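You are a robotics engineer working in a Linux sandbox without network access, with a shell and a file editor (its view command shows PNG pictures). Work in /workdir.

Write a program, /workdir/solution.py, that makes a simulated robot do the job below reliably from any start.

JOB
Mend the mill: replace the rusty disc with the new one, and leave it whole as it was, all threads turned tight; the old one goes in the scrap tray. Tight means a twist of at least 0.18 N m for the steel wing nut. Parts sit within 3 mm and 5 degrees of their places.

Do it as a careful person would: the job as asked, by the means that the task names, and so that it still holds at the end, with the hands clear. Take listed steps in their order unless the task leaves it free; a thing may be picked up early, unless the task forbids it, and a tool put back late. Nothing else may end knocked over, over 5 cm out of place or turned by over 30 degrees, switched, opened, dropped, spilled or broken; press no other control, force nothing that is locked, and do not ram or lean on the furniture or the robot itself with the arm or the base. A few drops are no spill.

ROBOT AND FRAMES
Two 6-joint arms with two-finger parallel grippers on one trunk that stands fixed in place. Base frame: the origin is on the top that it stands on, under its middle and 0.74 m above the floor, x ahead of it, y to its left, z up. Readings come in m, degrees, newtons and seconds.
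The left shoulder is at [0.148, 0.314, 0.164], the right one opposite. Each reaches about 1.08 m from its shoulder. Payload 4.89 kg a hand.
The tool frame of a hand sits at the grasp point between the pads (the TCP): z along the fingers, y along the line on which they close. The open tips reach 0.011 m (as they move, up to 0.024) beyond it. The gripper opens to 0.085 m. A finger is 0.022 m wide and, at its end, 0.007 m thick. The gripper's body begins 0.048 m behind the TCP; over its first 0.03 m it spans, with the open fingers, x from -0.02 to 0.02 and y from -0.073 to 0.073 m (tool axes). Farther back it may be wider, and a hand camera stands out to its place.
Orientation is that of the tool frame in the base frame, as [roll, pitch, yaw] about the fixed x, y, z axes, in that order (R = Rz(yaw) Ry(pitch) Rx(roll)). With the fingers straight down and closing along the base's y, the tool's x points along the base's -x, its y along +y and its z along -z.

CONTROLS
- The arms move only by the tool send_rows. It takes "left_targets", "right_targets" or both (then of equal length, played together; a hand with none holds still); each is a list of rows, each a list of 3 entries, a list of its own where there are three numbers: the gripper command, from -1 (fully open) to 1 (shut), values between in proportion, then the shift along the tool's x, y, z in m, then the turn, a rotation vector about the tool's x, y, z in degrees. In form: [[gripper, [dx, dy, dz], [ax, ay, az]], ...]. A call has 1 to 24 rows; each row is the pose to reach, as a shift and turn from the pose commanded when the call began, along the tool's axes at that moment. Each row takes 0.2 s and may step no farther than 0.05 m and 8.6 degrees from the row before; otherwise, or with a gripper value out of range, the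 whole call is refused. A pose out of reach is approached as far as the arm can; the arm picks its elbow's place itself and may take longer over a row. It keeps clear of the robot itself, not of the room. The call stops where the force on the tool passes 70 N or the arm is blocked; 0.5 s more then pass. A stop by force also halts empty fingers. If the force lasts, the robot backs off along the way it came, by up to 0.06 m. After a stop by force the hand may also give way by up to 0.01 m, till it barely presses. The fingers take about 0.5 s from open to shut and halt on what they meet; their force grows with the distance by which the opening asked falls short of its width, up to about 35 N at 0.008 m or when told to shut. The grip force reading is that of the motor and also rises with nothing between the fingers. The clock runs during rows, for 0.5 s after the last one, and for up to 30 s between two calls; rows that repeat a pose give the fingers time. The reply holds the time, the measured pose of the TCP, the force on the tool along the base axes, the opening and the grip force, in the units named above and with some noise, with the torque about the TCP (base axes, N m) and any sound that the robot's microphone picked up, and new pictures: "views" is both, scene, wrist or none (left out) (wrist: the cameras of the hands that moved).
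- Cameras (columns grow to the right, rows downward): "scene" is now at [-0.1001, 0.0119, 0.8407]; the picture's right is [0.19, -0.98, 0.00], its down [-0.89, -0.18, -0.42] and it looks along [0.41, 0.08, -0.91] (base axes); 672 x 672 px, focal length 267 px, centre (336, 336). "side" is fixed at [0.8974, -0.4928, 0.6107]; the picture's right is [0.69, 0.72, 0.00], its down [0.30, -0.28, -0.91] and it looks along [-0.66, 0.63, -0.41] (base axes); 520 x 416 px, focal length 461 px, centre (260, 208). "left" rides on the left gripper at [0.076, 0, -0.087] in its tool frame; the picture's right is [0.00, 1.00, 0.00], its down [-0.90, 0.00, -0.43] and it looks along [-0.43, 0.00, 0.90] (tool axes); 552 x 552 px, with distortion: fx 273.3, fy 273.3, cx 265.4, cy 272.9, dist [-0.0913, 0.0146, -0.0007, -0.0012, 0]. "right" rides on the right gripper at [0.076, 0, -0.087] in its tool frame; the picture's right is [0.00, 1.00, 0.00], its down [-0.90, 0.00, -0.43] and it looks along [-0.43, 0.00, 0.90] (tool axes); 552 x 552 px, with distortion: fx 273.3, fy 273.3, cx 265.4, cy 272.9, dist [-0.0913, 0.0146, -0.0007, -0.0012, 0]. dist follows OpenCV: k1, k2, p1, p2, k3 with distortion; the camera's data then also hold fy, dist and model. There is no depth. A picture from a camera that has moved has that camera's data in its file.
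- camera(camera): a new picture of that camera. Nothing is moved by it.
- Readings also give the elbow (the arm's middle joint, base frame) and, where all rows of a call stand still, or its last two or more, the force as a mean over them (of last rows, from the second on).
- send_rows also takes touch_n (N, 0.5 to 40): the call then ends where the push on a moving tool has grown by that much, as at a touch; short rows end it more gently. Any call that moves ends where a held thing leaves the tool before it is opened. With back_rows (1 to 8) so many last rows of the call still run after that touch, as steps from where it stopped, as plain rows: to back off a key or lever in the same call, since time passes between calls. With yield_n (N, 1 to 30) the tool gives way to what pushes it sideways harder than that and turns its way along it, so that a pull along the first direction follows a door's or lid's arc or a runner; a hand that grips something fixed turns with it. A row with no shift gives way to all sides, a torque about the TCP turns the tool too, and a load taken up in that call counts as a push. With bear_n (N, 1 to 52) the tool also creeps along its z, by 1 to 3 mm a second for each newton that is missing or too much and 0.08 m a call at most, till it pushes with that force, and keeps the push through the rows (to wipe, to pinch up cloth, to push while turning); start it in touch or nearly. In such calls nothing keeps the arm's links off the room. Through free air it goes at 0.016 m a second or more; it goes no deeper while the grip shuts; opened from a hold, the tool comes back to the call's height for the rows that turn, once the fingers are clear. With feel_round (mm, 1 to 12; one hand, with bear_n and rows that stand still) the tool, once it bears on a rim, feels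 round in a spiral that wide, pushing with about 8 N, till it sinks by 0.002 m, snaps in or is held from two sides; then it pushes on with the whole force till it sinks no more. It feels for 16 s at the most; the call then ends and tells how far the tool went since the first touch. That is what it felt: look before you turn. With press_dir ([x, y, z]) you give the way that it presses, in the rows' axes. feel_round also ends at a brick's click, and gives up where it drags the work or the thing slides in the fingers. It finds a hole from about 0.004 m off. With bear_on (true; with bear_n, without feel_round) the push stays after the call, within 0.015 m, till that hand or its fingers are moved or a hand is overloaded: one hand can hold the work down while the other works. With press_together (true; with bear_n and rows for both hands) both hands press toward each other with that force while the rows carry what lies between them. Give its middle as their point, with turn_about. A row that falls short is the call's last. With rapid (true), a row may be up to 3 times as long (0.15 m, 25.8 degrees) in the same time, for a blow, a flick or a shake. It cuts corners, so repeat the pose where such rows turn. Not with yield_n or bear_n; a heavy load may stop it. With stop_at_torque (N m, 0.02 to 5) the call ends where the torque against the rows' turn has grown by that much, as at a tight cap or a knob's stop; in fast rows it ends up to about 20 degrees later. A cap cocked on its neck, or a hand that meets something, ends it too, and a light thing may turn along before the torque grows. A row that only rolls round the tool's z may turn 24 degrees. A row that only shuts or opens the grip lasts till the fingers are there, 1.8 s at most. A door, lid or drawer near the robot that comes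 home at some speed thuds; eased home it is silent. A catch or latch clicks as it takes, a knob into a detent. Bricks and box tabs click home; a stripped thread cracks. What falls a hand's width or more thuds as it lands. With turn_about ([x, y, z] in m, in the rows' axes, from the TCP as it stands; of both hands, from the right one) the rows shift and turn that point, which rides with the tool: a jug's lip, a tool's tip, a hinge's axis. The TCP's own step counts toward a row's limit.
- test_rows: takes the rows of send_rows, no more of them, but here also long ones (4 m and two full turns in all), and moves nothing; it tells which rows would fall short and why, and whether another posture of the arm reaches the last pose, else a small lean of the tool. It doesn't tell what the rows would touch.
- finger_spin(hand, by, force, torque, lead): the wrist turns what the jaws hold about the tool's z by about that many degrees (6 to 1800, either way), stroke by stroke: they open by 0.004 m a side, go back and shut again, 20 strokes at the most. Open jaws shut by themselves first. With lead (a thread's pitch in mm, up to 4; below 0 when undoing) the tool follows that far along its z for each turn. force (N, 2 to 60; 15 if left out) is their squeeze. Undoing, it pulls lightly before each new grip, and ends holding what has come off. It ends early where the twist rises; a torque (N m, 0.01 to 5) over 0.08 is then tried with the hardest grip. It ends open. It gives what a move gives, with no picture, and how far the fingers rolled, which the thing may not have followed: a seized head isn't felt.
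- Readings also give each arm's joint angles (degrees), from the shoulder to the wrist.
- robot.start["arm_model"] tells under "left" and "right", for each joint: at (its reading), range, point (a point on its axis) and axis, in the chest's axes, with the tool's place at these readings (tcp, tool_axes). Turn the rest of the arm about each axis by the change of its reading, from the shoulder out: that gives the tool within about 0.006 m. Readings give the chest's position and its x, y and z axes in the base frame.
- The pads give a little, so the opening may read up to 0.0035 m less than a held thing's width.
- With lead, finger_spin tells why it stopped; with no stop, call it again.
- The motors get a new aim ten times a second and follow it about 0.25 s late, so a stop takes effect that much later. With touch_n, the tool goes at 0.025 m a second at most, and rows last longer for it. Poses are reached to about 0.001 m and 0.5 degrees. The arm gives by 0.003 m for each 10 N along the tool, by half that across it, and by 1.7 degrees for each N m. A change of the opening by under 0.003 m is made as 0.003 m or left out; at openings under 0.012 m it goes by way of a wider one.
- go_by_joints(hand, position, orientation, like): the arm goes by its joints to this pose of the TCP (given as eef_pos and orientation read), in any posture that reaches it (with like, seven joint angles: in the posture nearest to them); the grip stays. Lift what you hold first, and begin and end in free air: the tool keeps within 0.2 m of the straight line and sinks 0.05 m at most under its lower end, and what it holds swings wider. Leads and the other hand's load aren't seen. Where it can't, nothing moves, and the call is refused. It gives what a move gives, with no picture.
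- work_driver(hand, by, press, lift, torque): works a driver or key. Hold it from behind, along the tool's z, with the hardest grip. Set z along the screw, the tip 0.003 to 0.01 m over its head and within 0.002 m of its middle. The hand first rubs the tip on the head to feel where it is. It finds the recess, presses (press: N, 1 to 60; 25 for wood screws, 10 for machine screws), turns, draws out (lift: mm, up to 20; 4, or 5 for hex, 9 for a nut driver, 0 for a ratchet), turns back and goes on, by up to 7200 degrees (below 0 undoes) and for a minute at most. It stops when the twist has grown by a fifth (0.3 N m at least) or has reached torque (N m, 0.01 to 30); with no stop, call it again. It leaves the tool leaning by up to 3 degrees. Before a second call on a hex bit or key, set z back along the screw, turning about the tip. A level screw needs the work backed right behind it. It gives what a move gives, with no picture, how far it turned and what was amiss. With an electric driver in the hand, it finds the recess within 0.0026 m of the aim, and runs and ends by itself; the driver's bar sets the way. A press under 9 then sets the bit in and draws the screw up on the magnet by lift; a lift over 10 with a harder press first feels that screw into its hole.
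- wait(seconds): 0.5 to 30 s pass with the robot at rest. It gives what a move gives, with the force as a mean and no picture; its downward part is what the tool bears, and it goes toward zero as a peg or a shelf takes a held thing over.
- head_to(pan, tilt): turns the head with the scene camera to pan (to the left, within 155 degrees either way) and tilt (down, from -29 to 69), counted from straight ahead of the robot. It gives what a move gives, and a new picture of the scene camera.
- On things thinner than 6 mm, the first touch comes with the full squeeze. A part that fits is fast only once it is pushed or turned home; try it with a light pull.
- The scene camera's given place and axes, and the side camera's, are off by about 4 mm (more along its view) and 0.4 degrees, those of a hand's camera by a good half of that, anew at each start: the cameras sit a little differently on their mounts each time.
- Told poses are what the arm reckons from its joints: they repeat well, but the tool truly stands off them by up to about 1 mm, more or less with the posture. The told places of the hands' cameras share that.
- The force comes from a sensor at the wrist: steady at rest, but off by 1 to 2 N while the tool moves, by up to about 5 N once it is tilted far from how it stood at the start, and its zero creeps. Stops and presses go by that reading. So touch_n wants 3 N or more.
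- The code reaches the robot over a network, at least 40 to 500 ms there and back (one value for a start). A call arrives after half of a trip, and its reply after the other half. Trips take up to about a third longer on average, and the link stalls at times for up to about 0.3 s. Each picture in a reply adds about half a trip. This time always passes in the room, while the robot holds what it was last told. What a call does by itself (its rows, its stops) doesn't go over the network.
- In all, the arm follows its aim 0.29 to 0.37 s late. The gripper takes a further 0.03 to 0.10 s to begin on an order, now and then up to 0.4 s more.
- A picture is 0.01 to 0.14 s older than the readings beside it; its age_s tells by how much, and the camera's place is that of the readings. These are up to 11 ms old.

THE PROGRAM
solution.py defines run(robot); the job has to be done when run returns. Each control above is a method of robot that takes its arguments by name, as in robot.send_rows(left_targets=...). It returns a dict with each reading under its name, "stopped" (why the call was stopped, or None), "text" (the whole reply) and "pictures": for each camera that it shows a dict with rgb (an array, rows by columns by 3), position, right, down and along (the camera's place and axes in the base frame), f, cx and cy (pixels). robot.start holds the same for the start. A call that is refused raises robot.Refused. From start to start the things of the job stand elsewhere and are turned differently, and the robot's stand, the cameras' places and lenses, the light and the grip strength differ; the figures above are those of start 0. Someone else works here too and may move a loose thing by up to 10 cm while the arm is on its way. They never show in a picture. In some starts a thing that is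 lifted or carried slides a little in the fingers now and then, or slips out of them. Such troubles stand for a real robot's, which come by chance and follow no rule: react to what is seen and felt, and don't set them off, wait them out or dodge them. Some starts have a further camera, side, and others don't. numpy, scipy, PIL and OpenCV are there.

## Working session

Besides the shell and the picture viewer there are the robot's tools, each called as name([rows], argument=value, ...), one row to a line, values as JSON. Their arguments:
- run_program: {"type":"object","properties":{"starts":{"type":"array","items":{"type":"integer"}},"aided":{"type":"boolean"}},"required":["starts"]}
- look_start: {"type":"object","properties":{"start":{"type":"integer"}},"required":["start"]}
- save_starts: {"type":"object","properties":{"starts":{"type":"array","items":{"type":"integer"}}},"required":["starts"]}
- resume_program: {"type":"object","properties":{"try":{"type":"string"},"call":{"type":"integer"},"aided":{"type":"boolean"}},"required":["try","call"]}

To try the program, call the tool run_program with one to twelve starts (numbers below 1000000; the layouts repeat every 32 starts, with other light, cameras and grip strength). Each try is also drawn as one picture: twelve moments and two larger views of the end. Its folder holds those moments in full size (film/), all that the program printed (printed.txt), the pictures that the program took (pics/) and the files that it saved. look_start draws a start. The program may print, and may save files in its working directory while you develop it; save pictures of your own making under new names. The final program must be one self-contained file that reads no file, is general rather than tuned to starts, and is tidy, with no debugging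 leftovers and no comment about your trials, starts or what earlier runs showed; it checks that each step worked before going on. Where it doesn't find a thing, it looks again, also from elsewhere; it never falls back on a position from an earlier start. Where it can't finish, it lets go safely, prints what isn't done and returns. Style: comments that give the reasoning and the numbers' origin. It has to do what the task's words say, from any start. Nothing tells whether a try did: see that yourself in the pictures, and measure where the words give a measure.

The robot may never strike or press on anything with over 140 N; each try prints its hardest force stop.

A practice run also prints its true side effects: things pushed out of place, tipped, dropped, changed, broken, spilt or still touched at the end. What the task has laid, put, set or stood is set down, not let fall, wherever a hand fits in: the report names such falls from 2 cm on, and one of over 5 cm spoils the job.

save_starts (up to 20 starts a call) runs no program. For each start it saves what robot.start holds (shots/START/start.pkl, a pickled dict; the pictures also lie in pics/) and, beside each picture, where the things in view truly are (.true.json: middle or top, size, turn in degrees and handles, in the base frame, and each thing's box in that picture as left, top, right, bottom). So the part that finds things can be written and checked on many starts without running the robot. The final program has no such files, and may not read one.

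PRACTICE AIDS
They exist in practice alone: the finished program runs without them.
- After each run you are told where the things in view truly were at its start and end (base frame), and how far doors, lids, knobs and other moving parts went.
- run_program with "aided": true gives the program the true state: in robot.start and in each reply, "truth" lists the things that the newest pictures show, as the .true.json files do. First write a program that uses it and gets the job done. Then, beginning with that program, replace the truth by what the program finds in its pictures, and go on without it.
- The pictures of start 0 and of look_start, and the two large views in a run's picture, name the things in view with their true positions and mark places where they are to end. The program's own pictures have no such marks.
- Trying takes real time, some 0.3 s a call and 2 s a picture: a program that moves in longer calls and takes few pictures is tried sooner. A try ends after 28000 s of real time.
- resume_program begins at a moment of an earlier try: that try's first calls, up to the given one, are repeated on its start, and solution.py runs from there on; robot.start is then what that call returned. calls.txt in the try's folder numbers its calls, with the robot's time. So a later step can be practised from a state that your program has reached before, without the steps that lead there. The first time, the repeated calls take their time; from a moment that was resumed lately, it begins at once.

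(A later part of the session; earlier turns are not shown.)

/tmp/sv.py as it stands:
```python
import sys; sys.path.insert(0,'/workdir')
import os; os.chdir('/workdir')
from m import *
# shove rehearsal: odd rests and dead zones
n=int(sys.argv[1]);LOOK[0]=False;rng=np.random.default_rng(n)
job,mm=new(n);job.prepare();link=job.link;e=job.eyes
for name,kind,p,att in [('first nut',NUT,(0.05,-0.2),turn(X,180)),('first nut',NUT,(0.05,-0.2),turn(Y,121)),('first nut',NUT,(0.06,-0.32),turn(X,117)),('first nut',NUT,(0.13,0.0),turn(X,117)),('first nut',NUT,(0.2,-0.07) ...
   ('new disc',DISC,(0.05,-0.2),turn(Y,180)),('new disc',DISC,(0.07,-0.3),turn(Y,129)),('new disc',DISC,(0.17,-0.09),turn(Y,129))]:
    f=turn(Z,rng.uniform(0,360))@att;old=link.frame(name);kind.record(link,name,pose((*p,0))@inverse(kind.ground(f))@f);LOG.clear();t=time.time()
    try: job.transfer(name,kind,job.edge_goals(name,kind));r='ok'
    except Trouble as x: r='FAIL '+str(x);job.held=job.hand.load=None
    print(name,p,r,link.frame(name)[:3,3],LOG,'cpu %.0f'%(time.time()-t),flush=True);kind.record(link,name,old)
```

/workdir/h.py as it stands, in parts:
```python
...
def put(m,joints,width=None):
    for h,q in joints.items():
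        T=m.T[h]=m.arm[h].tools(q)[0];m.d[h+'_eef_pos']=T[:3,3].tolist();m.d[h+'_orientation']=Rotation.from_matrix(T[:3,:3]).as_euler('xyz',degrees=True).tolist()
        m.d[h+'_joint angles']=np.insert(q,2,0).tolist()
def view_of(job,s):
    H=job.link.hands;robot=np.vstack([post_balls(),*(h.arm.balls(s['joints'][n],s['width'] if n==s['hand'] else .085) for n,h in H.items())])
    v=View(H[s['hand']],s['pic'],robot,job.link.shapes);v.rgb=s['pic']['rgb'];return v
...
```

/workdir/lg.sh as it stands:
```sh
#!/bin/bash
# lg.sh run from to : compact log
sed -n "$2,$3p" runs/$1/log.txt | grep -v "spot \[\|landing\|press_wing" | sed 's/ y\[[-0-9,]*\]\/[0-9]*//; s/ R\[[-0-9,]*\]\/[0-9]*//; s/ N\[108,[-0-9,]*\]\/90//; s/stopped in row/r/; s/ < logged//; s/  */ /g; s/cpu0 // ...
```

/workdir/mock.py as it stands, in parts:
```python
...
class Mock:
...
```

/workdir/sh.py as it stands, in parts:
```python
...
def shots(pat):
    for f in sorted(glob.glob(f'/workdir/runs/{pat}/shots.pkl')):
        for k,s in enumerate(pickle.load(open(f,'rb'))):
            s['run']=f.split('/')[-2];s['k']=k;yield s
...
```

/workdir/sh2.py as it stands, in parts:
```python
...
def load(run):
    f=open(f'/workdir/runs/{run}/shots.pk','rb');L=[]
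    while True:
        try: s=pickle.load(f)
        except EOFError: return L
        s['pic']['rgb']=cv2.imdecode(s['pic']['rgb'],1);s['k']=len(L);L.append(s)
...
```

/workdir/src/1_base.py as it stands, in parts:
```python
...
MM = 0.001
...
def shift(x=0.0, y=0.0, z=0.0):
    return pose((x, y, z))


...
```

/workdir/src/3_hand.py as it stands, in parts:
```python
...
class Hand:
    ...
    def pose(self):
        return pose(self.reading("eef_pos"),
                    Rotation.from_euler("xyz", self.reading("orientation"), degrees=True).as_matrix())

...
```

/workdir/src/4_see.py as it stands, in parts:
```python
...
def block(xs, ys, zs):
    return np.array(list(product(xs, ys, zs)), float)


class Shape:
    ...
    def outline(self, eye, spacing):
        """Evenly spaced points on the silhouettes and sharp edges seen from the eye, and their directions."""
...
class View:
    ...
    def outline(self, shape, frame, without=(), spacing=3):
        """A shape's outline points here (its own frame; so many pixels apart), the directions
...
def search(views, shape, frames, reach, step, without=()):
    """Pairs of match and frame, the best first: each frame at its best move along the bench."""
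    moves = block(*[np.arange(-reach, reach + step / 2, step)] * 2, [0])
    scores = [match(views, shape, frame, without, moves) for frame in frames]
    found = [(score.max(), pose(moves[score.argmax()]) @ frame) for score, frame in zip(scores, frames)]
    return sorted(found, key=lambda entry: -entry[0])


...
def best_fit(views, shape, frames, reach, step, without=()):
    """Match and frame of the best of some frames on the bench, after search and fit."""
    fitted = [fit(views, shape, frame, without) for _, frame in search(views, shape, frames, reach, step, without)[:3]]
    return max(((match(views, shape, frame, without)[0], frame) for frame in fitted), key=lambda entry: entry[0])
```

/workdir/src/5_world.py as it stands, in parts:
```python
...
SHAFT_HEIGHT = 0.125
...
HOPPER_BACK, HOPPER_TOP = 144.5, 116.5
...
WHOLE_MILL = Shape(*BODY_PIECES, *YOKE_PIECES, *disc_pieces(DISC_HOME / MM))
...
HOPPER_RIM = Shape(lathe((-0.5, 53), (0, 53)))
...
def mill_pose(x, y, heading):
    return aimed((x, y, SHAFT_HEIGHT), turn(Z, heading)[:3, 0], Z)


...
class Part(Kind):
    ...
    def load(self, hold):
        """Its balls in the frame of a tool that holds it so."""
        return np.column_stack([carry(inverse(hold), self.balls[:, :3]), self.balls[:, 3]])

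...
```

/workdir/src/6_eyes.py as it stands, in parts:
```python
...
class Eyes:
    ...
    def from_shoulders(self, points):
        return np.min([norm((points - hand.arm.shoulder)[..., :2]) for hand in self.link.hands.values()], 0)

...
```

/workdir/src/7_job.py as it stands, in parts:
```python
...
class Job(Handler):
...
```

View /tmp/s.png

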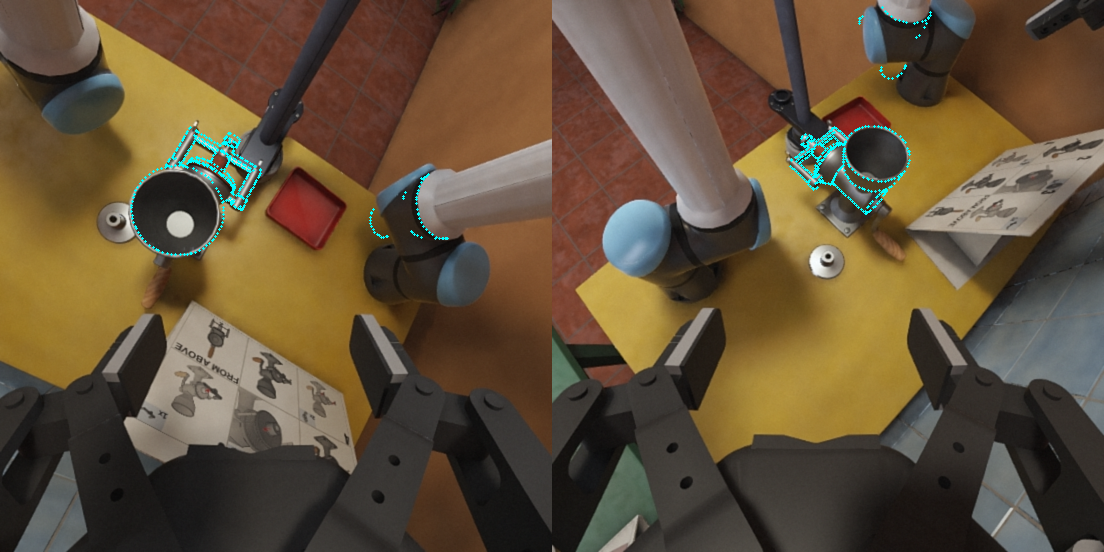

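```bash
cd /workdir && cat > sv2.py <<'EOF'
from sv import *
import pickle
def load2(run):
    f=open(f'/workdir/runs/{run}/shots.pk','rb');L=[]
    for _ in range(2):
        s=pickle.load(f);s['pic']['rgb']=cv2.imdecode(s['pic']['rgb'],1);L.append(s)
    return L
sh2.load=load2
runs=sorted(p.split('/')[-2] for p in glob.glob('/workdir/runs/0[45]*/shots.pk'))[int(sys.argv[1])::2]
for run in runs:
  try:
    L=load2(run)
    if L[0]['tag'].split()[0]!='glance': continue
    n=int(run.split('start')[1]);m=mock.Mock(n%32,globals());put(m,L[0]['joints']);m.start=m.d
    job=Job(m);e=job.eyes;e.views=[view_of(job,x) for x in L]
    tiles = block(np.arange(-0.4, 0.7, 0.08), np.arange(-0.6, 0.61, 0.08), [SHAFT_HEIGHT + HOPPER_TOP * MM])
    tiles = [pose(tile) for tile in tiles if e.from_shoulders(tile) > 0.15];out=[]
    for q,rim in search(e.views, HOPPER_RIM, tiles, 0.04, 0.004)[:3]:
        s,f=best_fit(e.views, WHOLE_MILL, [mill_pose(*rim[:2, 3], heading) @ shift(z=HOPPER_BACK * MM) for heading in range(0, 360, 8)], 0.008, 0.002, [])
        out.append('%.2f d%.2f m%.2f s%.1f'%(q,e.from_shoulders(rim[:3,3]),s,sum(v.outline(WHOLE_MILL,f)[2] for v in e.views)))
    print(run,' | '.join(out),flush=True)
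  except Exception as ex: print(run,'ERR',repr(ex)[:60])
EOF
(timeout 170 python3 sv2.py 0 > /tmp/a.txt &); (timeout 170 python3 sv2.py 1 > /tmp/b.txt &) ; grep -n "FAIL\|SHOVE\|CARRY\|pick\|find\|refused\|DONE" runs/052_start272/log.txt | sed 's/ y\[[-0-9,]*\]\/[0-9]*//; s/ R\[[-0-9,]*\]\/[0-9]*//; s/  */ /g' | cut -c1-190 | sed -n 1,110p
```

```text
3:DONE survey #31 42.6 cpu 11 N[109,-128,21]/0 n[66,40,125]/90 n[66,160,125]/90
9: find tray <[ 87. 210.9 0. ] up1.00 y66> err [ 1. -0.1 11. ] views 2 proof 0.57 #41 71.4
12: find new disc <[ 109.9 -126.7 0. ] up1.00 y-1> err [0.9 1.3 0.1] views 4 proof 0.63 #59 102.4
16:DONE prepare #62 102.4 cpu 35 N[109,-128,21]/0 n[66,40,125]/90 n[66,160,125]/90
17: find new disc <[ 109.9 -126.7 0. ] up1.00 y-1> err [0.9 1.3 0.1] views 1 proof 0.64 #66 108.1
18: refused #68 [ 2.7 -267. 75.5] choices right hand would fall short: row 14 (row 14: the arm would meet the robot's body; short by 0.03 m and 0.0 degrees; anoth
21: pick new disc <[ 109.9 -126.7 0. ] up1.00 y-1> tilt 30 to axis 30 (0.05,0.0275,0)
25: CARRY right True cpu 2 141.5
26: find new disc <[ -4.3 -289.3 0. ] up1.00 y90> err [ 0.7 -0.3 0.2] views 1 proof 0.57 #89 146.7
27:DONE <lambda> #90 146.7 cpu 38 N[-5,-289,21]/0 n[66,40,125]/90 n[66,160,125]/90
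34:FAIL Slip('a part slipped out of the fingers') #127 250.9 check_load < send < travel < set_down < take_off < remove_nut < undo_nut < logged N[-5,-289,21]/0 n[66,40,125]/90 n[-15,-133,10]/
36: find first nut <[ -15.6 -132.5 0.3] up1.00 y-13> err [-0.6 0.5 0.1] views 3 proof 0.34 #139 266.7
37:DONE undo_nut #139 266.7 cpu 57 N[-5,-289,21]/0 n[66,40,125]/90 n[-15,-133,10]/0
45: find second nut <[ -4.1 -199.3 0. ] up1.00 y180> err [-1.1 -0.3 -0.1] views 1 proof 0.18 #184 387.3
46:DONE undo_nut #184 387.3 cpu 65 N[-5,-289,21]/0 n[-3,-199,10]/0 n[-15,-133,10]/0
50:DONE slide_yoke #193 403.9 cpu 66 N[-5,-289,21]/0 n[-3,-199,10]/0 n[-15,-133,10]/0
52: find tray <[ 87. 210.9 0. ] up1.00 y66> err [ 1. -0.1 11. ] views 1 proof 0.63 #205 413.8
58: find tray <[ 87. 210.9 0. ] up1.00 y66> err [ 1. -0.1 11. ] views 1 proof 0.49 #225 456.6
61: find rusty disc <[ 93.5 208.9 4. ] up1.00 y2> err [0.5 0.9 0.1] views 6 proof 0.48 #249 483.9
62:DONE scrap_disc #249 483.9 cpu 81 N[-5,-289,21]/0 n[-3,-199,10]/0 n[-15,-133,10]/0
63: find new disc <[ -4.3 -289.3 0. ] up1.00 y90> err [ 0.7 -0.3 0.2] views 1 proof 0.60 #253 490.1
64: pick new disc <[ -4.3 -289.3 0. ] up1.00 y165> tilt 72 to axis 72 (0.04,0.0275)
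67:FAIL Trouble('the new disc met something on its way in') #269 527.5 put_on < fit_disc < logged N[75,101,189]/112 n[-3,-199,10]/0 n[-15,-133,10]/0
73: find new disc <[ -8.1 -293. 0. ] up1.00 y2> err [-1.1 1. 0.1] views 3 proof 0.47 #289 564.0
74: pick new disc <[ -8.1 -293. 0. ] up1.00 y-163> tilt 72 to axis 72 (0.04,0.0275)
78:DONE fit_disc #306 606.3 cpu 102 N[108,100,124]/90 n[-3,-199,10]/0 n[-15,-133,10]/0
83:DONE slide_yoke #316 619.8 cpu 102 N[108,100,124]/90 n[-3,-199,10]/0 n[-15,-133,10]/0
85: find second nut <[ -2. -198.7 0.3] up1.00 y180> err [1. 0.3 0.1] views 3 proof 0.34 #330 637.3
86: pick second nut <[ -2. -198.7 0.3] up1.00 y180> tilt 83 to axis 83 (0.032,0.0045)
89:FAIL Slip('a part slipped out of the fingers') #343 669.6 check_load < send < travel < put_on < fit_nut < logged N[108,100,124]/90 n[43,74,6]/117 n[-15,-133,10]/0
91: find second nut <[52. 70. 10.8] up-0.45 y-115> err [ 1. -0.2 0.3] views 3 proof 0.53 #358 702.0
92: CARRY right False cpu 1 702.0
93: SHOVE right True second nut <[44. 73.8 0. ] up1.00 y0> up -0.45 -> <[53. 58.2 0. ] up1.00 y0> tilt 45 #366 721.1
95: find second nut <[52.2 70.2 10.8] up-0.45 y-115> err [ 1.2 -0.2 0.3] views 3 proof 0.51 #379 738.9
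96: CARRY right False cpu 1 738.9
97: SHOVE right True second nut <[44.2 73.8 0. ] up1.00 y0> up -0.45 -> <[53.2 58.3 0. ] up1.00 y0> tilt 45 #386 752.4
99: find second nut <[51.9 70. 10.8] up-0.45 y-116> err [ 1. -0.2 0.3] views 3 proof 0.50 #399 773.5
100: CARRY right False cpu 1 773.5
101: SHOVE right True second nut <[44. 73.8 -0. ] up1.00 y0> up -0.45 -> <[53. 58.2 -0. ] up1.00 y0> tilt 45 #407 792.6
103: find second nut <[51.7 69.8 10.8] up-0.45 y-117> err [ 0.8 -0.2 0.3] views 3 proof 0.55 #420 809.9
104: CARRY right False cpu 1 809.9
105: SHOVE right True second nut <[43.8 73.8 -0. ] up1.00 y0> up -0.45 -> <[52.8 58.2 -0. ] up1.00 y0> tilt 45 #428 828.7
107: find second nut <[51.6 69.9 10.8] up-0.45 y-117> err [ 0.8 -0.1 0.3] views 3 proof 0.57 #442 846.5
108: CARRY right False cpu 1 846.5
109: SHOVE right True second nut <[43.8 73.9 0. ] up1.00 y0> up -0.45 -> <[52.8 58.3 0. ] up1.00 y0> tilt 45 #449 860.0
111: find second nut <[51.9 69.9 10.8] up-0.45 y-116> err [ 1. -0.3 0.3] views 3 proof 0.55 #462 881.2
112: CARRY right False cpu 1 881.2
113: SHOVE right True second nut <[44. 73.7 -0. ] up1.00 y0> up -0.45 -> <[53. 58.1 -0. ] up1.00 y0> tilt 45 #470 900.2
114:FAIL Trouble("the second nut can't be stood ready") #470 900.2 ready < put_on < fit_nut < logged N[108,100,124]/90 n[43,74,6]/117 n[-15,-133,10]/0
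116: find second nut <[51.8 70.3 10.8] up-0.45 y-116> err [0.9 0.1 0.3] views 3 proof 0.55 #483 917.7
117: CARRY right False cpu 1 917.7
118: SHOVE right True second nut <[43.9 74.1 0. ] up1.00 y0> up -0.45 -> <[52.9 58.5 0. ] up1.00 y0> tilt 45 #491 932.1
120: find second nut <[52. 70.4 10.8] up-0.45 y-115> err [1.1 0.1 0.3] views 3 proof 0.56 #507 960.2
121: CARRY right False cpu 1 960.2
122: SHOVE right True second nut <[44.1 74.1 0. ] up1.00 y0> up -0.45 -> <[53.1 58.5 0. ] up1.00 y0> tilt 45 #516 979.2
124: find second nut <[51.6 69.8 10.8] up-0.45 y-117> err [ 0.7 -0.2 0.3] views 3 proof 0.54 #530 1001.3
125: CARRY right False cpu 1 1001.3
126: SHOVE right True second nut <[43.7 73.8 0. ] up1.00 y0> up -0.45 -> <[52.7 58.2 0. ] up1.00 y0> tilt 45 #537 1014.8
128: find second nut <[51.8 70.1 10.8] up-0.45 y-116> err [ 0.9 -0. 0.3] views 3 proof 0.56 #552 1037.2
129: CARRY right False cpu 1 1037.2
130: SHOVE right True second nut <[43.9 74. 0. ] up1.00 y0> up -0.45 -> <[52.9 58.4 0. ] up1.00 y0> tilt 45 #560 1051.9
132: find second nut <[51.9 69.9 10.8] up-0.45 y-115> err [ 1. -0.4 0.3] views 3 proof 0.54 #575 1074.1
133: CARRY right False cpu 1 1074.1
134: SHOVE right True second nut <[44. 73.6 0. ] up1.00 y0> up -0.45 -> <[53. 58. 0.] up1.00 y0> tilt 45 #582 1087.5
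136: find second nut <[51.7 70. 10.8] up-0.45 y-116> err [ 0.8 -0.2 0.3] views 3 proof 0.57 #595 1108.9
137: CARRY right False cpu 1 1108.9
138: SHOVE right True second nut <[43.8 73.8 -0. ] up1.00 y0> up -0.45 -> <[52.8 58.2 -0. ] up1.00 y0> tilt 45 #602 1122.8
139:FAIL Trouble("the second nut can't be stood ready") #602 1122.8 ready < put_on < fit_nut < logged N[108,100,124]/90 n[43,74,6]/117 n[-15,-133,10]/0
141: find second nut <[52. 70.3 10.8] up-0.45 y-115> err [1.1 0. 0.3] views 3 proof 0.52 #616 1142.7
142: CARRY right False cpu 1 1142.7
143: SHOVE right True second nut <[44.1 74. -0. ] up1.00 y0> up -0.45 -> <[59.7 65. -0. ] up1.00 y0> tilt 45 #624 1163.1
146: find second nut <[57.1 69.3 7.3] up0.00 y-121> err [0.7 0.3 0.3] views 4 proof 0.39 #645 1198.2
147: CARRY right False cpu 1 1198.2
148: SHOVE right True second nut <[48.7 74.3 0. ] up1.00 y0> up 0.00 -> <[64.2 65.3 0. ] up1.00 y0> tilt 45 #652 1215.0
150: find second nut <[57.8 68.3 7.3] up0.00 y-122> err [0.5 0.6 0.3] views 3 proof 0.50 #666 1231.4
151: CARRY right False cpu 1 1231.4
152: SHOVE right True second nut <[49.5 73.6 0. ] up1.00 y0> up 0.00 -> <[58.5 58. 0. ] up1.00 y0> tilt 45 #674 1248.0
155: find second nut <[57.8 68.9 7.3] up0.00 y-120> err [0.2 0.7 0.3] views 4 proof 0.50 #692 1277.5
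156: CARRY right False cpu 1 1277.5
157: SHOVE right True second nut <[49.2 73.7 0. ] up1.00 y0> up 0.00 -> <[58.2 58.1 0. ] up1.00 y0> tilt 45 #701 1296.9
159: find second nut <[58.1 68.5 7.3] up0.00 y-120> err [0.6 0.5 0.3] views 3 proof 0.53 #715 1318.6
160: CARRY right False cpu 1 1318.6
161: SHOVE right True second nut <[49.6 73.5 0. ] up1.00 y0> up 0.00 -> <[58.6 57.9 0. ] up1.00 y0> tilt 45 #722 1330.3
163: find second nut <[57.6 68.5 7.3] up0.00 y-120> err [0.1 0.5 0.3] views 3 proof 0.46 #737 1349.0
164: CARRY right False cpu 1 1349.0
165: SHOVE right True second nut <[49.1 73.5 -0. ] up1.00 y0> up 0.00 -> <[58.1 57.9 -0. ] up1.00 y0> tilt 45 #746 1368.3
166:FAIL Trouble("the second nut can't be stood ready") #746 1368.3 ready < put_on < fit_nut < logged N[108,100,124]/90 n[49,73,7]/90 n[-15,-133,10]/0
168: find second nut <[57.9 68. 7.3] up0.00 y-122> err [0.6 0.3 0.3] views 3 proof 0.48 #758 1384.8
169: CARRY right False cpu 1 1384.8
170: SHOVE right True second nut <[49.6 73.3 0. ] up1.00 y0> up 0.00 -> <[58.6 57.7 0. ] up1.00 y0> tilt 45 #765 1397.5
172: find second nut <[57.9 68.1 7.3] up0.00 y-123> err [0.6 0.4 0.3] views 3 proof 0.49 #777 1414.0
173: CARRY right False cpu 1 1414.0
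174: SHOVE right True second nut <[49.6 73.4 0. ] up1.00 y0> up 0.00 -> <[58.6 57.8 0. ] up1.00 y0> tilt 45 #785 1430.9
177: find second nut <[57.7 69. 7.3] up0.00 y-119> err [0.1 0.9 0.3] views 4 proof 0.43 #804 1464.0
178: CARRY right False cpu 1 1464.0
179: SHOVE right True second nut <[49.1 73.9 0. ] up1.00 y0> up 0.00 -> <[58.1 58.3 0. ] up1.00 y0> tilt 45 #812 1480.5
181: find second nut <[57.6 68.9 7.3] up0.00 y-119> err [0.1 0.8 0.3] views 3 proof 0.45 #827 1506.5
182: CARRY right False cpu 1 1506.5
183: SHOVE right True second nut <[49.1 73.8 0. ] up1.00 y0> up 0.00 -> <[58.1 58.2 0. ] up1.00 y0> tilt 45 #834 1518.3
185: find second nut <[57.9 68.5 7.3] up0.00 y-121> err [0.4 0.6 0.3] views 3 proof 0.48 #847 1535.0
186: CARRY right False cpu 1 1535.0
187: SHOVE right True second nut <[49.4 73.6 0. ] up1.00 y0> up 0.00 -> <[58.4 58. 0. ] up1.00 y0> tilt 45 #855 1553.1
190: find second nut <[57.9 68.2 7.3] up0.00 y-122> err [0.6 0.4 0.3] views 4 proof 0.38 #873 1581.1
191: CARRY right False cpu 1 1581.1
192: SHOVE right True second nut <[49.6 73.4 0. ] up1.00 y0> up 0.00 -> <[58.6 57.8 0. ] up1.00 y0> tilt 45 #881 1597.9
193:FAIL Trouble("the second nut can't be stood ready") #881 1597.9 ready < put_on < fit_nut < logged N[108,100,124]/90 n[49,73,7]/90 n[-15,-133,10]/0
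195: find second nut <[57.8 68.2 7.3] up0.00 y-123> err [0.6 0.6 0.3] views 3 proof 0.58 #895 1618.6
196: CARRY right False cpu 1 1618.6
197: SHOVE right True second nut <[49.6 73.6 -0. ] up1.00 y0> up 0.00 -> <[58.6 58. -0. ] up1.00 y0> tilt 45 #902 1631.5
199: find second nut <[57.5 68.3 7.3] up0.00 y-121> err [0.1 0.3 0.3] views 3 proof 0.50 #918 1664.7
```

```bash
cd /workdir && grep -n "FAIL\|SHOVE\|pick\|refused\|DONE" runs/052_start272/log.txt | sed 's/ y\[[-0-9,]*\]\/[0-9]*//; s/ R\[[-0-9,]*\]\/[0-9]*//; s/  */ /g' | cut -c1-170 | tail -22; echo; for r in 221 208 194 195 212; do echo == $r; grep -n "FAIL\|SHOVE\|CARRY\|DROPPED\|CYCLE\|TEST" runs/052_start$r/log.txt | sed 's/ y\[[-0-9,]*\]\/[0-9]*//; s/ R\[[-0-9,]*\]\/[0-9]*//; s/  */ /g; s/ up1.00 y0>//g' | awk '/DROPPED/{p=1} p{print} /CYCLE/{p=0}' | cut -c1-150 | head -34; done; cat /tmp/a.txt /tmp/b.txt | wc -l
```

```text
174: SHOVE right True second nut <[49.6 73.4 0. ] up1.00 y0> up 0.00 -> <[58.6 57.8 0. ] up1.00 y0> tilt 45 #785 1430.9
179: SHOVE right True second nut <[49.1 73.9 0. ] up1.00 y0> up 0.00 -> <[58.1 58.3 0. ] up1.00 y0> tilt 45 #812 1480.5
183: SHOVE right True second nut <[49.1 73.8 0. ] up1.00 y0> up 0.00 -> <[58.1 58.2 0. ] up1.00 y0> tilt 45 #834 1518.3
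187: SHOVE right True second nut <[49.4 73.6 0. ] up1.00 y0> up 0.00 -> <[58.4 58. 0. ] up1.00 y0> tilt 45 #855 1553.1
192: SHOVE right True second nut <[49.6 73.4 0. ] up1.00 y0> up 0.00 -> <[58.6 57.8 0. ] up1.00 y0> tilt 45 #881 1597.9
193:FAIL Trouble("the second nut can't be stood ready") #881 1597.9 ready < put_on < fit_nut < logged N[108,100,124]/90 n[49,73,7]/90 n[-15,-133,10]/0
197: SHOVE right True second nut <[49.6 73.6 -0. ] up1.00 y0> up 0.00 -> <[58.6 58. -0. ] up1.00 y0> tilt 45 #902 1631.5
201: SHOVE right True second nut <[49.1 73.3 0. ] up1.00 y0> up 0.00 -> <[58.1 57.7 0. ] up1.00 y0> tilt 45 #926 1677.8
205: SHOVE right True second nut <[49.3 73.5 -0. ] up1.00 y0> up 0.00 -> <[58.3 58. -0. ] up1.00 y0> tilt 45 #950 1717.4
209: SHOVE right True second nut <[49.3 73.7 0. ] up1.00 y0> up 0.00 -> <[58.3 58.1 0. ] up1.00 y0> tilt 45 #973 1758.8
213: SHOVE right True second nut <[49.3 73.4 0. ] up1.00 y0> up 0.00 -> <[58.3 57.9 0. ] up1.00 y0> tilt 45 #994 1789.1
217: SHOVE right True second nut <[49.3 73.7 -0. ] up1.00 y0> up 0.00 -> <[58.3 58.1 -0. ] up1.00 y0> tilt 45 #1015 1818.0
218:FAIL Trouble("the second nut can't be stood ready") #1015 1818.0 ready < put_on < fit_nut < logged N[108,100,124]/90 n[49,73,7]/90 n[-15,-133,10]/0
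222: SHOVE right True second nut <[49.2 73.5 -0. ] up1.00 y0> up 0.00 -> <[58.2 57.9 -0. ] up1.00 y0> tilt 45 #1037 1853.5
226: SHOVE right True second nut <[49.4 73.5 0. ] up1.00 y0> up 0.00 -> <[58.4 57.9 0. ] up1.00 y0> tilt 45 #1059 1888.2
230: SHOVE right True second nut <[49.8 73.2 -0. ] up1.00 y0> up 0.00 -> <[58.8 57.6 -0. ] up1.00 y0> tilt 45 #1080 1919.4
234: SHOVE right True second nut <[49.1 74. -0. ] up1.00 y0> up 0.00 -> <[58.1 58.4 -0. ] up1.00 y0> tilt 45 #1103 1955.6
239: pick second nut <[57.8 67.7 7.3] up0.00 y-125> tilt 37 to axis 55 (0.05,0.0345,0.004)
246: pick second nut <[ -6.2 -252.9 0.3] up1.00 y-175> tilt 83 to axis 83 (0.032,0.0045)
259:DONE fit_nut #1228 2208.2 cpu 464 N[108,100,124]/90 n[66,40,125]/90 n[-15,-133,10]/0
261: pick first nut <[ -15.6 -132.5 0.3] up1.00 y167> tilt 75 to axis 75 (0.032,0.0045)
274:DONE fit_nut #1311 2386.7 cpu 475 N[108,100,124]/90 n[66,40,125]/90 n[66,160,125]/90

== 221
99: DROPPED by foot [ 89.5 -329.8 0.3] up 1.00 r 95 N[-6,-289,21]/0 n[66,40,125]/90 n[82,-334,10]/0
102: CARRY right False cpu 1 771.8
109: SHOVE right True first nut <[ 81.8 -333.1 0. ] up 1.00 -> <[ 126.8 -333.1 0. ] tilt 62 #414 793.8
112: CARRY right False cpu 1 814.8
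116: SHOVE right True first nut <[ 84.1 -332.4 0. ] up 1.00 -> <[ 129.1 -332.4 0. ] tilt 62 #439 834.3
121: CARRY right False cpu 1 872.7
128: SHOVE right True first nut <[ 91.3 -337.8 0. ] up 1.00 -> <[ 136.3 -337.8 0. ] tilt 62 #475 895.6
150:FAIL Trouble("the first nut can't be found") #582 N[-6,-289,21]/0 n[66,40,125]/90 n[93,-339,10]/0
155: CARRY right False cpu 1 1162.8
163: SHOVE right True first nut <[ 92. -341. 0.] up 1.00 -> <[ 53.1 -318.5 0. ] tilt 62 #618 1185.4
166: CARRY right False cpu 1 1204.9
167: SHOVE right True first nut <[ 60.9 -329.7 -0. ] up 1.00 -> <[ 42.9 -329.7 -0. ] tilt 62 #638 1221.5
170: CARRY right False cpu 1 1241.7
171: SHOVE right False first nut <[ 50.4 -327.4 0. ] up 1.00 #650 1241.7
172:FAIL NoRoom('there is no room to get at the first nut') #650 N[-6,-289,21]/0 n[66,40,125]/90 n[51,-328,10]/0
176: CARRY right False cpu 1 1285.6
177: SHOVE right False first nut <[ 50.6 -327.3 0. ] up 1.00 #674 1285.6
178:FAIL NoRoom('there is no room to get at the first nut') #674 N[-6,-289,21]/0 n[66,40,125]/90 n[51,-328,10]/0
179:CYCLE 0 False 1285.6
== 208
96: DROPPED by foot [ 70.6 -327.1 0.3] up 1.00 r 93 N[-5,-289,21]/0 n[66,40,125]/90 n[72,-320,10]/0
104:FAIL Trouble('a pose was out of reach') #397 N[-5,-289,21]/0 n[66,40,125]/90 n[72,-320,15]/1
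110:CYCLE 0 True 646.4
172: DROPPED by foot [ 156.6 -285.5 0. ] up 1.00 r 166 N[140,-310,21]/0 n[66,40,125]/90 n[259,-200,10]/0
182: CARRY right True cpu 2 1023.6
184:CYCLE 1 True 1028.0
== 194
95: DROPPED by post [-38.8 -46.5 0.3] up 1.00 r 61 N[-4,-292,21]/0 n[66,-160,125]/90 n[-44,-50,10]/0
104: CARRY right True cpu 3 825.2
112: CARRY right True cpu 1 864.0
114:CYCLE 0 True 866.1
== 195
95: DROPPED by foot [ 95.5 -332.3 0.3] up 1.00 r 95 N[-2,-292,21]/0 n[66,40,125]/90 n[99,-339,10]/0
100: CARRY right False cpu 1 669.4
110: SHOVE right True first nut <[ 98.7 -339.2 0. ] up 1.00 -> <[ 143.7 -339.2 0. ] tilt 62 #403 690.0
119: CARRY right False cpu 1 707.2
120: SHOVE right True first nut <[ 110.8 -335.2 0. ] up 1.00 -> <[ 155.8 -335.2 0. ] tilt 62 #429 724.6
129: CARRY right False cpu 1 739.5
130: SHOVE right True first nut <[ 116.7 -341.3 0. ] up 1.00 -> <[ 94.2 -302.4 0. ] tilt 62 #455 756.7
140: CARRY right True cpu 2 804.5
142:CYCLE 0 True 808.7
== 212
90: DROPPED by foot [ 168.1 -381.8 0.3] up 1.00 r 115 N[-3,-291,21]/0 n[66,-110,125]/90 n[162,-383,10]/0
99: CARRY right True cpu 6 607.0
101:CYCLE 0 True 614.0
18
```

```bash
cd /workdir; ./lg.sh 052_start272 63 78 220; echo; n=$(grep -n "FAIL" runs/052_start211/log.txt | head -1 | cut -d: -f1); sed -n "$((n-18)),$((n+22))p" runs/052_start211/log.txt | grep -v "spot \[" | sed 's/ n\[[-0-9,]*\]\/[0-9]*//g; s/stopped in row/r/; s/  */ /g' | cut -c1-220; grep -c "met something on its way in" runs/04[236]*/log.txt runs/050*/log.txt | grep -v ":0"; cat /tmp/a.txt /tmp/b.txt
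```

```text
 find new disc <[ -4.3 -289.3 0. ] up1.00 y90> err [ 0.7 -0.3 0.2] views 1 proof 0.60 #253 490.1
 pick new disc <[ -4.3 -289.3 0. ] up1.00 y165> tilt 72 to axis 72 (0.04,0.0275)
 clasp ['new disc'] #260 503.4 w 25.6 N[-5,-289,21]/0 n[-3,-199,10]/0 n[-15,-133,10]/0
 #267 525.4 r 7: touch [ 65.9 103.2 171. ] [0.3, -0.3, -2.3] 0.0256
FAIL Trouble('the new disc met something on its way in') #269 527.5 put_on < fit_disc N[75,101,189]/112 n[-3,-199,10]/0 n[-15,-133,10]/0
 best set down the new disc (<[ -4.3 -289.3 0. ] up1.00 y180>,0,-0.021) gap 15
 #275 548.4 r 9: touch [ -14.4 -289.1 46.7] [0.7, -0.1, -1.4] 0.0256
 let_go [] #277 550.8 w 40.4 N[-7,-294,21]/0 n[-3,-199,10]/0 n[-15,-133,10]/0
 find new disc <[ -8.1 -293. 0. ] up1.00 y2> err [-1.1 1. 0.1] views 3 proof 0.47 #289 564.0
 pick new disc <[ -8.1 -293. 0. ] up1.00 y-163> tilt 72 to axis 72 (0.04,0.0275)
 clasp ['new disc'] #295 574.2 w 27.6 N[-7,-293,21]/0 n[-3,-199,10]/0 n[-15,-133,10]/0
 #304 603.9 r 2: touch [100. 103.5 136.2] [-1.5, -0.3, -3.2] 0.0276
 let_go [] #306 606.3 w 40.4 n[-3,-199,10]/0 n[-15,-133,10]/0
DONE fit_disc #306 606.3 cpu 102 n[-3,-199,10]/0 n[-15,-133,10]/0

 clasp ['yoke'] -> None #186 381.6 cpu0 w 16.4 N[-3,-291,21]/0 y[92,50,124]/90 R[108,50,124]/90
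 let_go [] -> None #189 387.2 cpu0 w 30.4 N[-3,-291,21]/0 y[57,49,124]/93 R[108,50,124]/90
DONE slide_yoke #189 387.2 cpu 53 N[-3,-291,21]/0 y[57,49,124]/93 R[108,50,124]/90
 on_axis rusty disc (0,0) views 2 match 0.66 #198 N[-3,-291,21]/0 y[57,49,124]/93 R[108,50,124]/90
 find tray <[ 66.9 154.8 0. ] up1.00 y101> err [ 0.9 1.8 11. ] views 1 proof 0.35 #203 400.5
 best set down the rusty disc (<[ 66.9 154.8 4. ] up1.00 y146>,20,0) gap 12
 landing ['rusty disc'] -> (<[ 66.9 154.8 4. ] up1.00 y146>,<[ 64.3 156.6 51.5] up-0.59 y146>,0.04) #204 400.5 cpu0
 clasp ['rusty disc'] -> None #210 408.7 cpu0 w 26.0 N[-3,-291,21]/0 y[57,49,124]/93 R[108,49,125]/90
 #217 436.1 r 10: touch [ 64.3 156.2 52.5] [0.2, 0.0, -1.6] 0.026
 let_go [] -> None #219 438.4 cpu0 w 40.5 N[-3,-291,21]/0 y[57,49,124]/93 R[71,152,25]/0
 find tray <[ 66.9 154.8 0. ] up1.00 y101> err [ 0.9 1.8 11. ] views 1 proof 0.42 #224 442.8
 find rusty disc <[ 70.5 152.2 4. ] up1.00 y3> err [-0.5 0.2 0.1] views 3 proof 0.43 #238 457.9
DONE scrap_disc #238 457.9 cpu 66 N[-3,-291,21]/0 y[57,49,124]/93 R[71,152,25]/0
 find new disc <[ -3. -290.5 0. ] up1.00 y90> err [0. 0.5 0.2] views 1 proof 0.61 #242 464.3
 pick new disc <[ -3. -290.5 0. ] up1.00 y165> tilt 74 to axis 74 (0.04,0.0275)
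 clasp ['new disc'] -> None #248 474.6 cpu0 w 27.6 N[-2,-291,21]/0 y[57,49,124]/93 R[71,152,25]/0
 #256 497.2 r 6: touch [ 64.3 54.9 180.4] [-0.4, 0.2, -2.4] 0.026
FAIL Trouble('the new disc met something on its way in') #258 499.2 put_on < fit_disc < logged N[74,49,186]/104 y[57,49,124]/93 R[71,152,25]/0
 best set down the new disc (<[ -2.9 -300.5 0. ] up1.00 y165>,0,-0.0207) gap 16
 landing ['new disc'] -> (<[ -2.9 -300.5 0. ] up1.00 y165>,<[ -17.1 -296.8 30.7] up-0.28 y165>,0.04) #259 499.2 cpu0
 #264 517.1 r 4: touch [ -22.2 -293.4 58.2] [-1.9, 1.5, -3.0] 0.0272
 best set down the new disc (<[ -3. -280.5 0. ] up1.00 y-180>,0,-0.0207) gap 16
 landing ['new disc'] -> (<[ -3. -280.5 0. ] up1.00 y-180>,<[ -17.6 -280.6 30.7] up-0.28 y-180>,0.04) #266 518.0 cpu0
 #270 525.0 r 10: touch [ -17.2 -279.9 38.6] [1.6, -0.1, -0.9] 0.0272
 let_go [] -> None #272 527.3 cpu0 w 40.5 N[50,-268,21]/0 y[57,49,124]/93 R[71,152,25]/0
 find new disc <[ 49.6 -267.9 0. ] up1.00 y2> err [-0.4 0.1 0.1] views 3 proof 0.65 #286 545.6
 best set down the new disc (<[ -3. -280.5 0. ] up1.00 y-15>,0,-0.0207) gap 13
 landing ['new disc'] -> (<[ -3. -280.5 0. ] up1.00 y-15>,<[ -4.4 -275.6 38.8] up-0.87 y-75>,0.05) #288 545.6 cpu0
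 pick new disc <[ 49.6 -267.9 0. ] up1.00 y2> tilt 30 to axis 30 (0.05,0.0275,0)
 clasp ['new disc'] -> None #293 557.9 cpu0 w 26.0 N[50,-268,21]/0 y[57,49,124]/93 R[71,152,25]/0
 #299 568.2 r 11: touch [ -3.8 -275.7 38.5] [0.2, 0.6, -3.0] 0.026
 let_go [] -> None #301 570.6 cpu0 w 50.4 N[-3,-280,21]/0 y[57,49,124]/93 R[71,152,25]/0
 CARRY right True cpu 2 570.6
 find new disc <[ -3. -280.5 0. ] up1.00 y-15> err [-0. -0.5 0.2] views 1 proof 0.68 #305 572.7
 pick new disc <[ -3. -280.5 0. ] up1.00 y165> tilt 74 to axis 74 (0.04,0.0275)
 clasp ['new disc'] -> None #313 587.1 cpu0 w 27.6 N[-2,-280,21]/0 y[57,49,124]/93 R[71,152,25]/0
 #323 617.5 r 2: touch [ 97.7 55.8 139.5] [-1.6, 0.9, -4.0] 0.0276
 let_go [] -> None #325 619.8 cpu0 w 40.0 N[108,50,124]/90 y[57,49,124]/93 R[71,152,25]/0
DONE fit_disc #325 619.8 cpu 91 N[108,50,124]/90 y[57,49,124]/93 R[71,152,25]/0
042_start108 0.85 d0.15 m0.35 s0.5 | 0.69 d0.35 m0.47 s2.0 | 0.50 d0.36 m0.15 s2.0
042_start111 0.78 d0.45 m0.39 s2.0 | 0.76 d0.45 m0.39 s2.0 | 0.60 d0.14 m0.26 s0.7
042_start114 0.87 d0.15 m0.35 s0.4 | 0.83 d0.45 m0.52 s2.0 | 0.78 d0.45 m0.52 s2.0
042_start116 0.90 d0.15 m0.34 s0.5 | 0.78 d0.40 m0.53 s2.0 | 0.62 d0.15 m0.13 s0.8
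042_start118 0.70 d0.45 m0.40 s2.0 | 0.65 d0.45 m0.40 s2.0 | 0.44 d0.31 m0.06 s1.0
042_start96 0.85 d0.33 m0.46 s1.8 | 0.81 d0.14 m0.41 s0.5 | 0.78 d0.15 m0.23 s0.6
043_start140 0.81 d0.15 m0.32 s0.5 | 0.80 d0.35 m0.49 s2.0 | 0.66 d0.15 m0.13 s0.3
043_start143 0.83 d0.45 m0.47 s2.0 | 0.76 d0.45 m0.47 s2.0 | 0.58 d0.15 m0.28 s0.6
043_start146 0.88 d0.45 m0.54 s2.0 | 0.83 d0.45 m0.54 s2.0 | 0.63 d0.15 m0.27 s0.8
043_start150 0.80 d0.45 m0.47 s2.0 | 0.74 d0.45 m0.47 s2.0 | 0.42 d0.66 m0.12 s0.8
043_start152 0.78 d0.45 m0.52 s2.0 | 0.76 d0.45 m0.52 s2.0 | 0.58 d0.14 m0.26 s0.5
043_start155 0.74 d0.45 m0.52 s2.0 | 0.69 d0.45 m0.52 s2.0 | 0.54 d0.15 m0.27 s0.6
046_start224 0.75 d0.33 m0.50 s1.8 | 0.62 d0.15 m0.23 s0.4 | 0.62 d0.14 m0.25 s0.5
046_start227 0.77 d0.36 m0.53 s2.0 | 0.64 d0.15 m0.19 s0.3 | 0.64 d0.18 m0.30 s0.9
046_start230 0.82 d0.45 m0.55 s2.0 | 0.81 d0.45 m0.55 s2.0 | 0.74 d0.14 m0.25 s0.6
046_start243 0.84 d0.40 m0.48 s2.0 | 0.52 d0.14 m0.09 s0.6 | 0.41 d0.27 m0.23 s1.2
046_start247 0.88 d0.45 m0.58 s2.0 | 0.87 d0.14 m0.26 s0.6 | 0.82 d0.45 m0.58 s2.0
046_start253 0.80 d0.36 m0.45 s2.0 | 0.75 d0.15 m0.26 s0.7 | 0.63 d0.15 m0.20 s0.4
048_start300 0.90 d0.15 m0.37 s0.4 | 0.79 d0.35 m0.48 s2.0 | 0.44 d0.49 m0.09 s1.7
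042_start110 0.90 d0.14 m0.31 s0.3 | 0.77 d0.36 m0.54 s2.0 | 0.48 d0.16 m0.13 s0.3
042_start112 0.81 d0.35 m0.45 s2.0 | 0.77 d0.14 m0.18 s0.7 | 0.48 d0.30 m0.14 s0.9
042_start115 0.77 d0.40 m0.40 s2.0 | 0.60 d0.16 m0.24 s0.4 | 0.42 d0.38 m0.04 s1.0
042_start117 0.75 d0.45 m0.55 s2.0 | 0.70 d0.45 m0.55 s2.0 | 0.45 d0.16 m0.28 s0.5
042_start119 0.86 d0.45 m0.47 s2.0 | 0.83 d0.45 m0.47 s2.0 | 0.76 d0.14 m0.28 s0.6
042_start99 0.82 d0.14 m0.21 s0.6 | 0.72 d0.36 m0.44 s2.0 | 0.69 d0.15 m0.32 s0.7
043_start142 0.82 d0.15 m0.37 s0.5 | 0.79 d0.36 m0.49 s2.0 | 0.51 d0.14 m0.15 s0.8
043_start144 0.85 d0.36 m0.45 s2.0 | 0.69 d0.15 m0.22 s0.8 | 0.43 d0.15 m0.23 s0.5
043_start149 0.79 d0.45 m0.55 s2.0 | 0.77 d0.45 m0.55 s2.0 | 0.63 d0.14 m0.21 s0.5
043_start151 0.74 d0.45 m0.51 s2.0 | 0.73 d0.45 m0.51 s2.0 | 0.58 d0.15 m0.19 s0.2
043_start153 0.84 d0.45 m0.53 s2.0 | 0.83 d0.45 m0.53 s2.0 | 0.64 d0.14 m0.25 s0.6
043_start160 0.88 d0.14 m0.45 s0.6 | 0.72 d0.33 m0.48 s1.8 | 0.60 d0.15 m0.26 s0.5
046_start226 0.90 d0.15 m0.36 s0.6 | 0.69 d0.36 m0.50 s2.0 | 0.42 d0.53 m0.09 s0.4
046_start228 0.82 d0.14 m0.35 s0.4 | 0.76 d0.36 m0.48 s2.0 | 0.57 d0.14 m0.12 s0.5
046_start241 0.85 d0.14 m0.31 s0.3 | 0.78 d0.40 m0.44 s2.0 | 0.38 d0.46 m0.08 s0.4
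046_start246 0.74 d0.45 m0.37 s2.0 | 0.71 d0.45 m0.38 s2.0 | 0.50 d0.14 m0.03 s0.2
046_start249 0.84 d0.45 m0.51 s2.0 | 0.83 d0.45 m0.51 s2.0 | 0.52 d0.15 m0.18 s0.5
046_start255 0.82 d0.45 m0.50 s2.0 | 0.76 d0.14 m0.26 s0.3 | 0.76 d0.45 m0.50 s2.0
048_start301 0.79 d0.36 m0.41 s2.0 | 0.62 d0.16 m0.24 s0.4 | 0.39 d0.27 m0.09 s1.3
```

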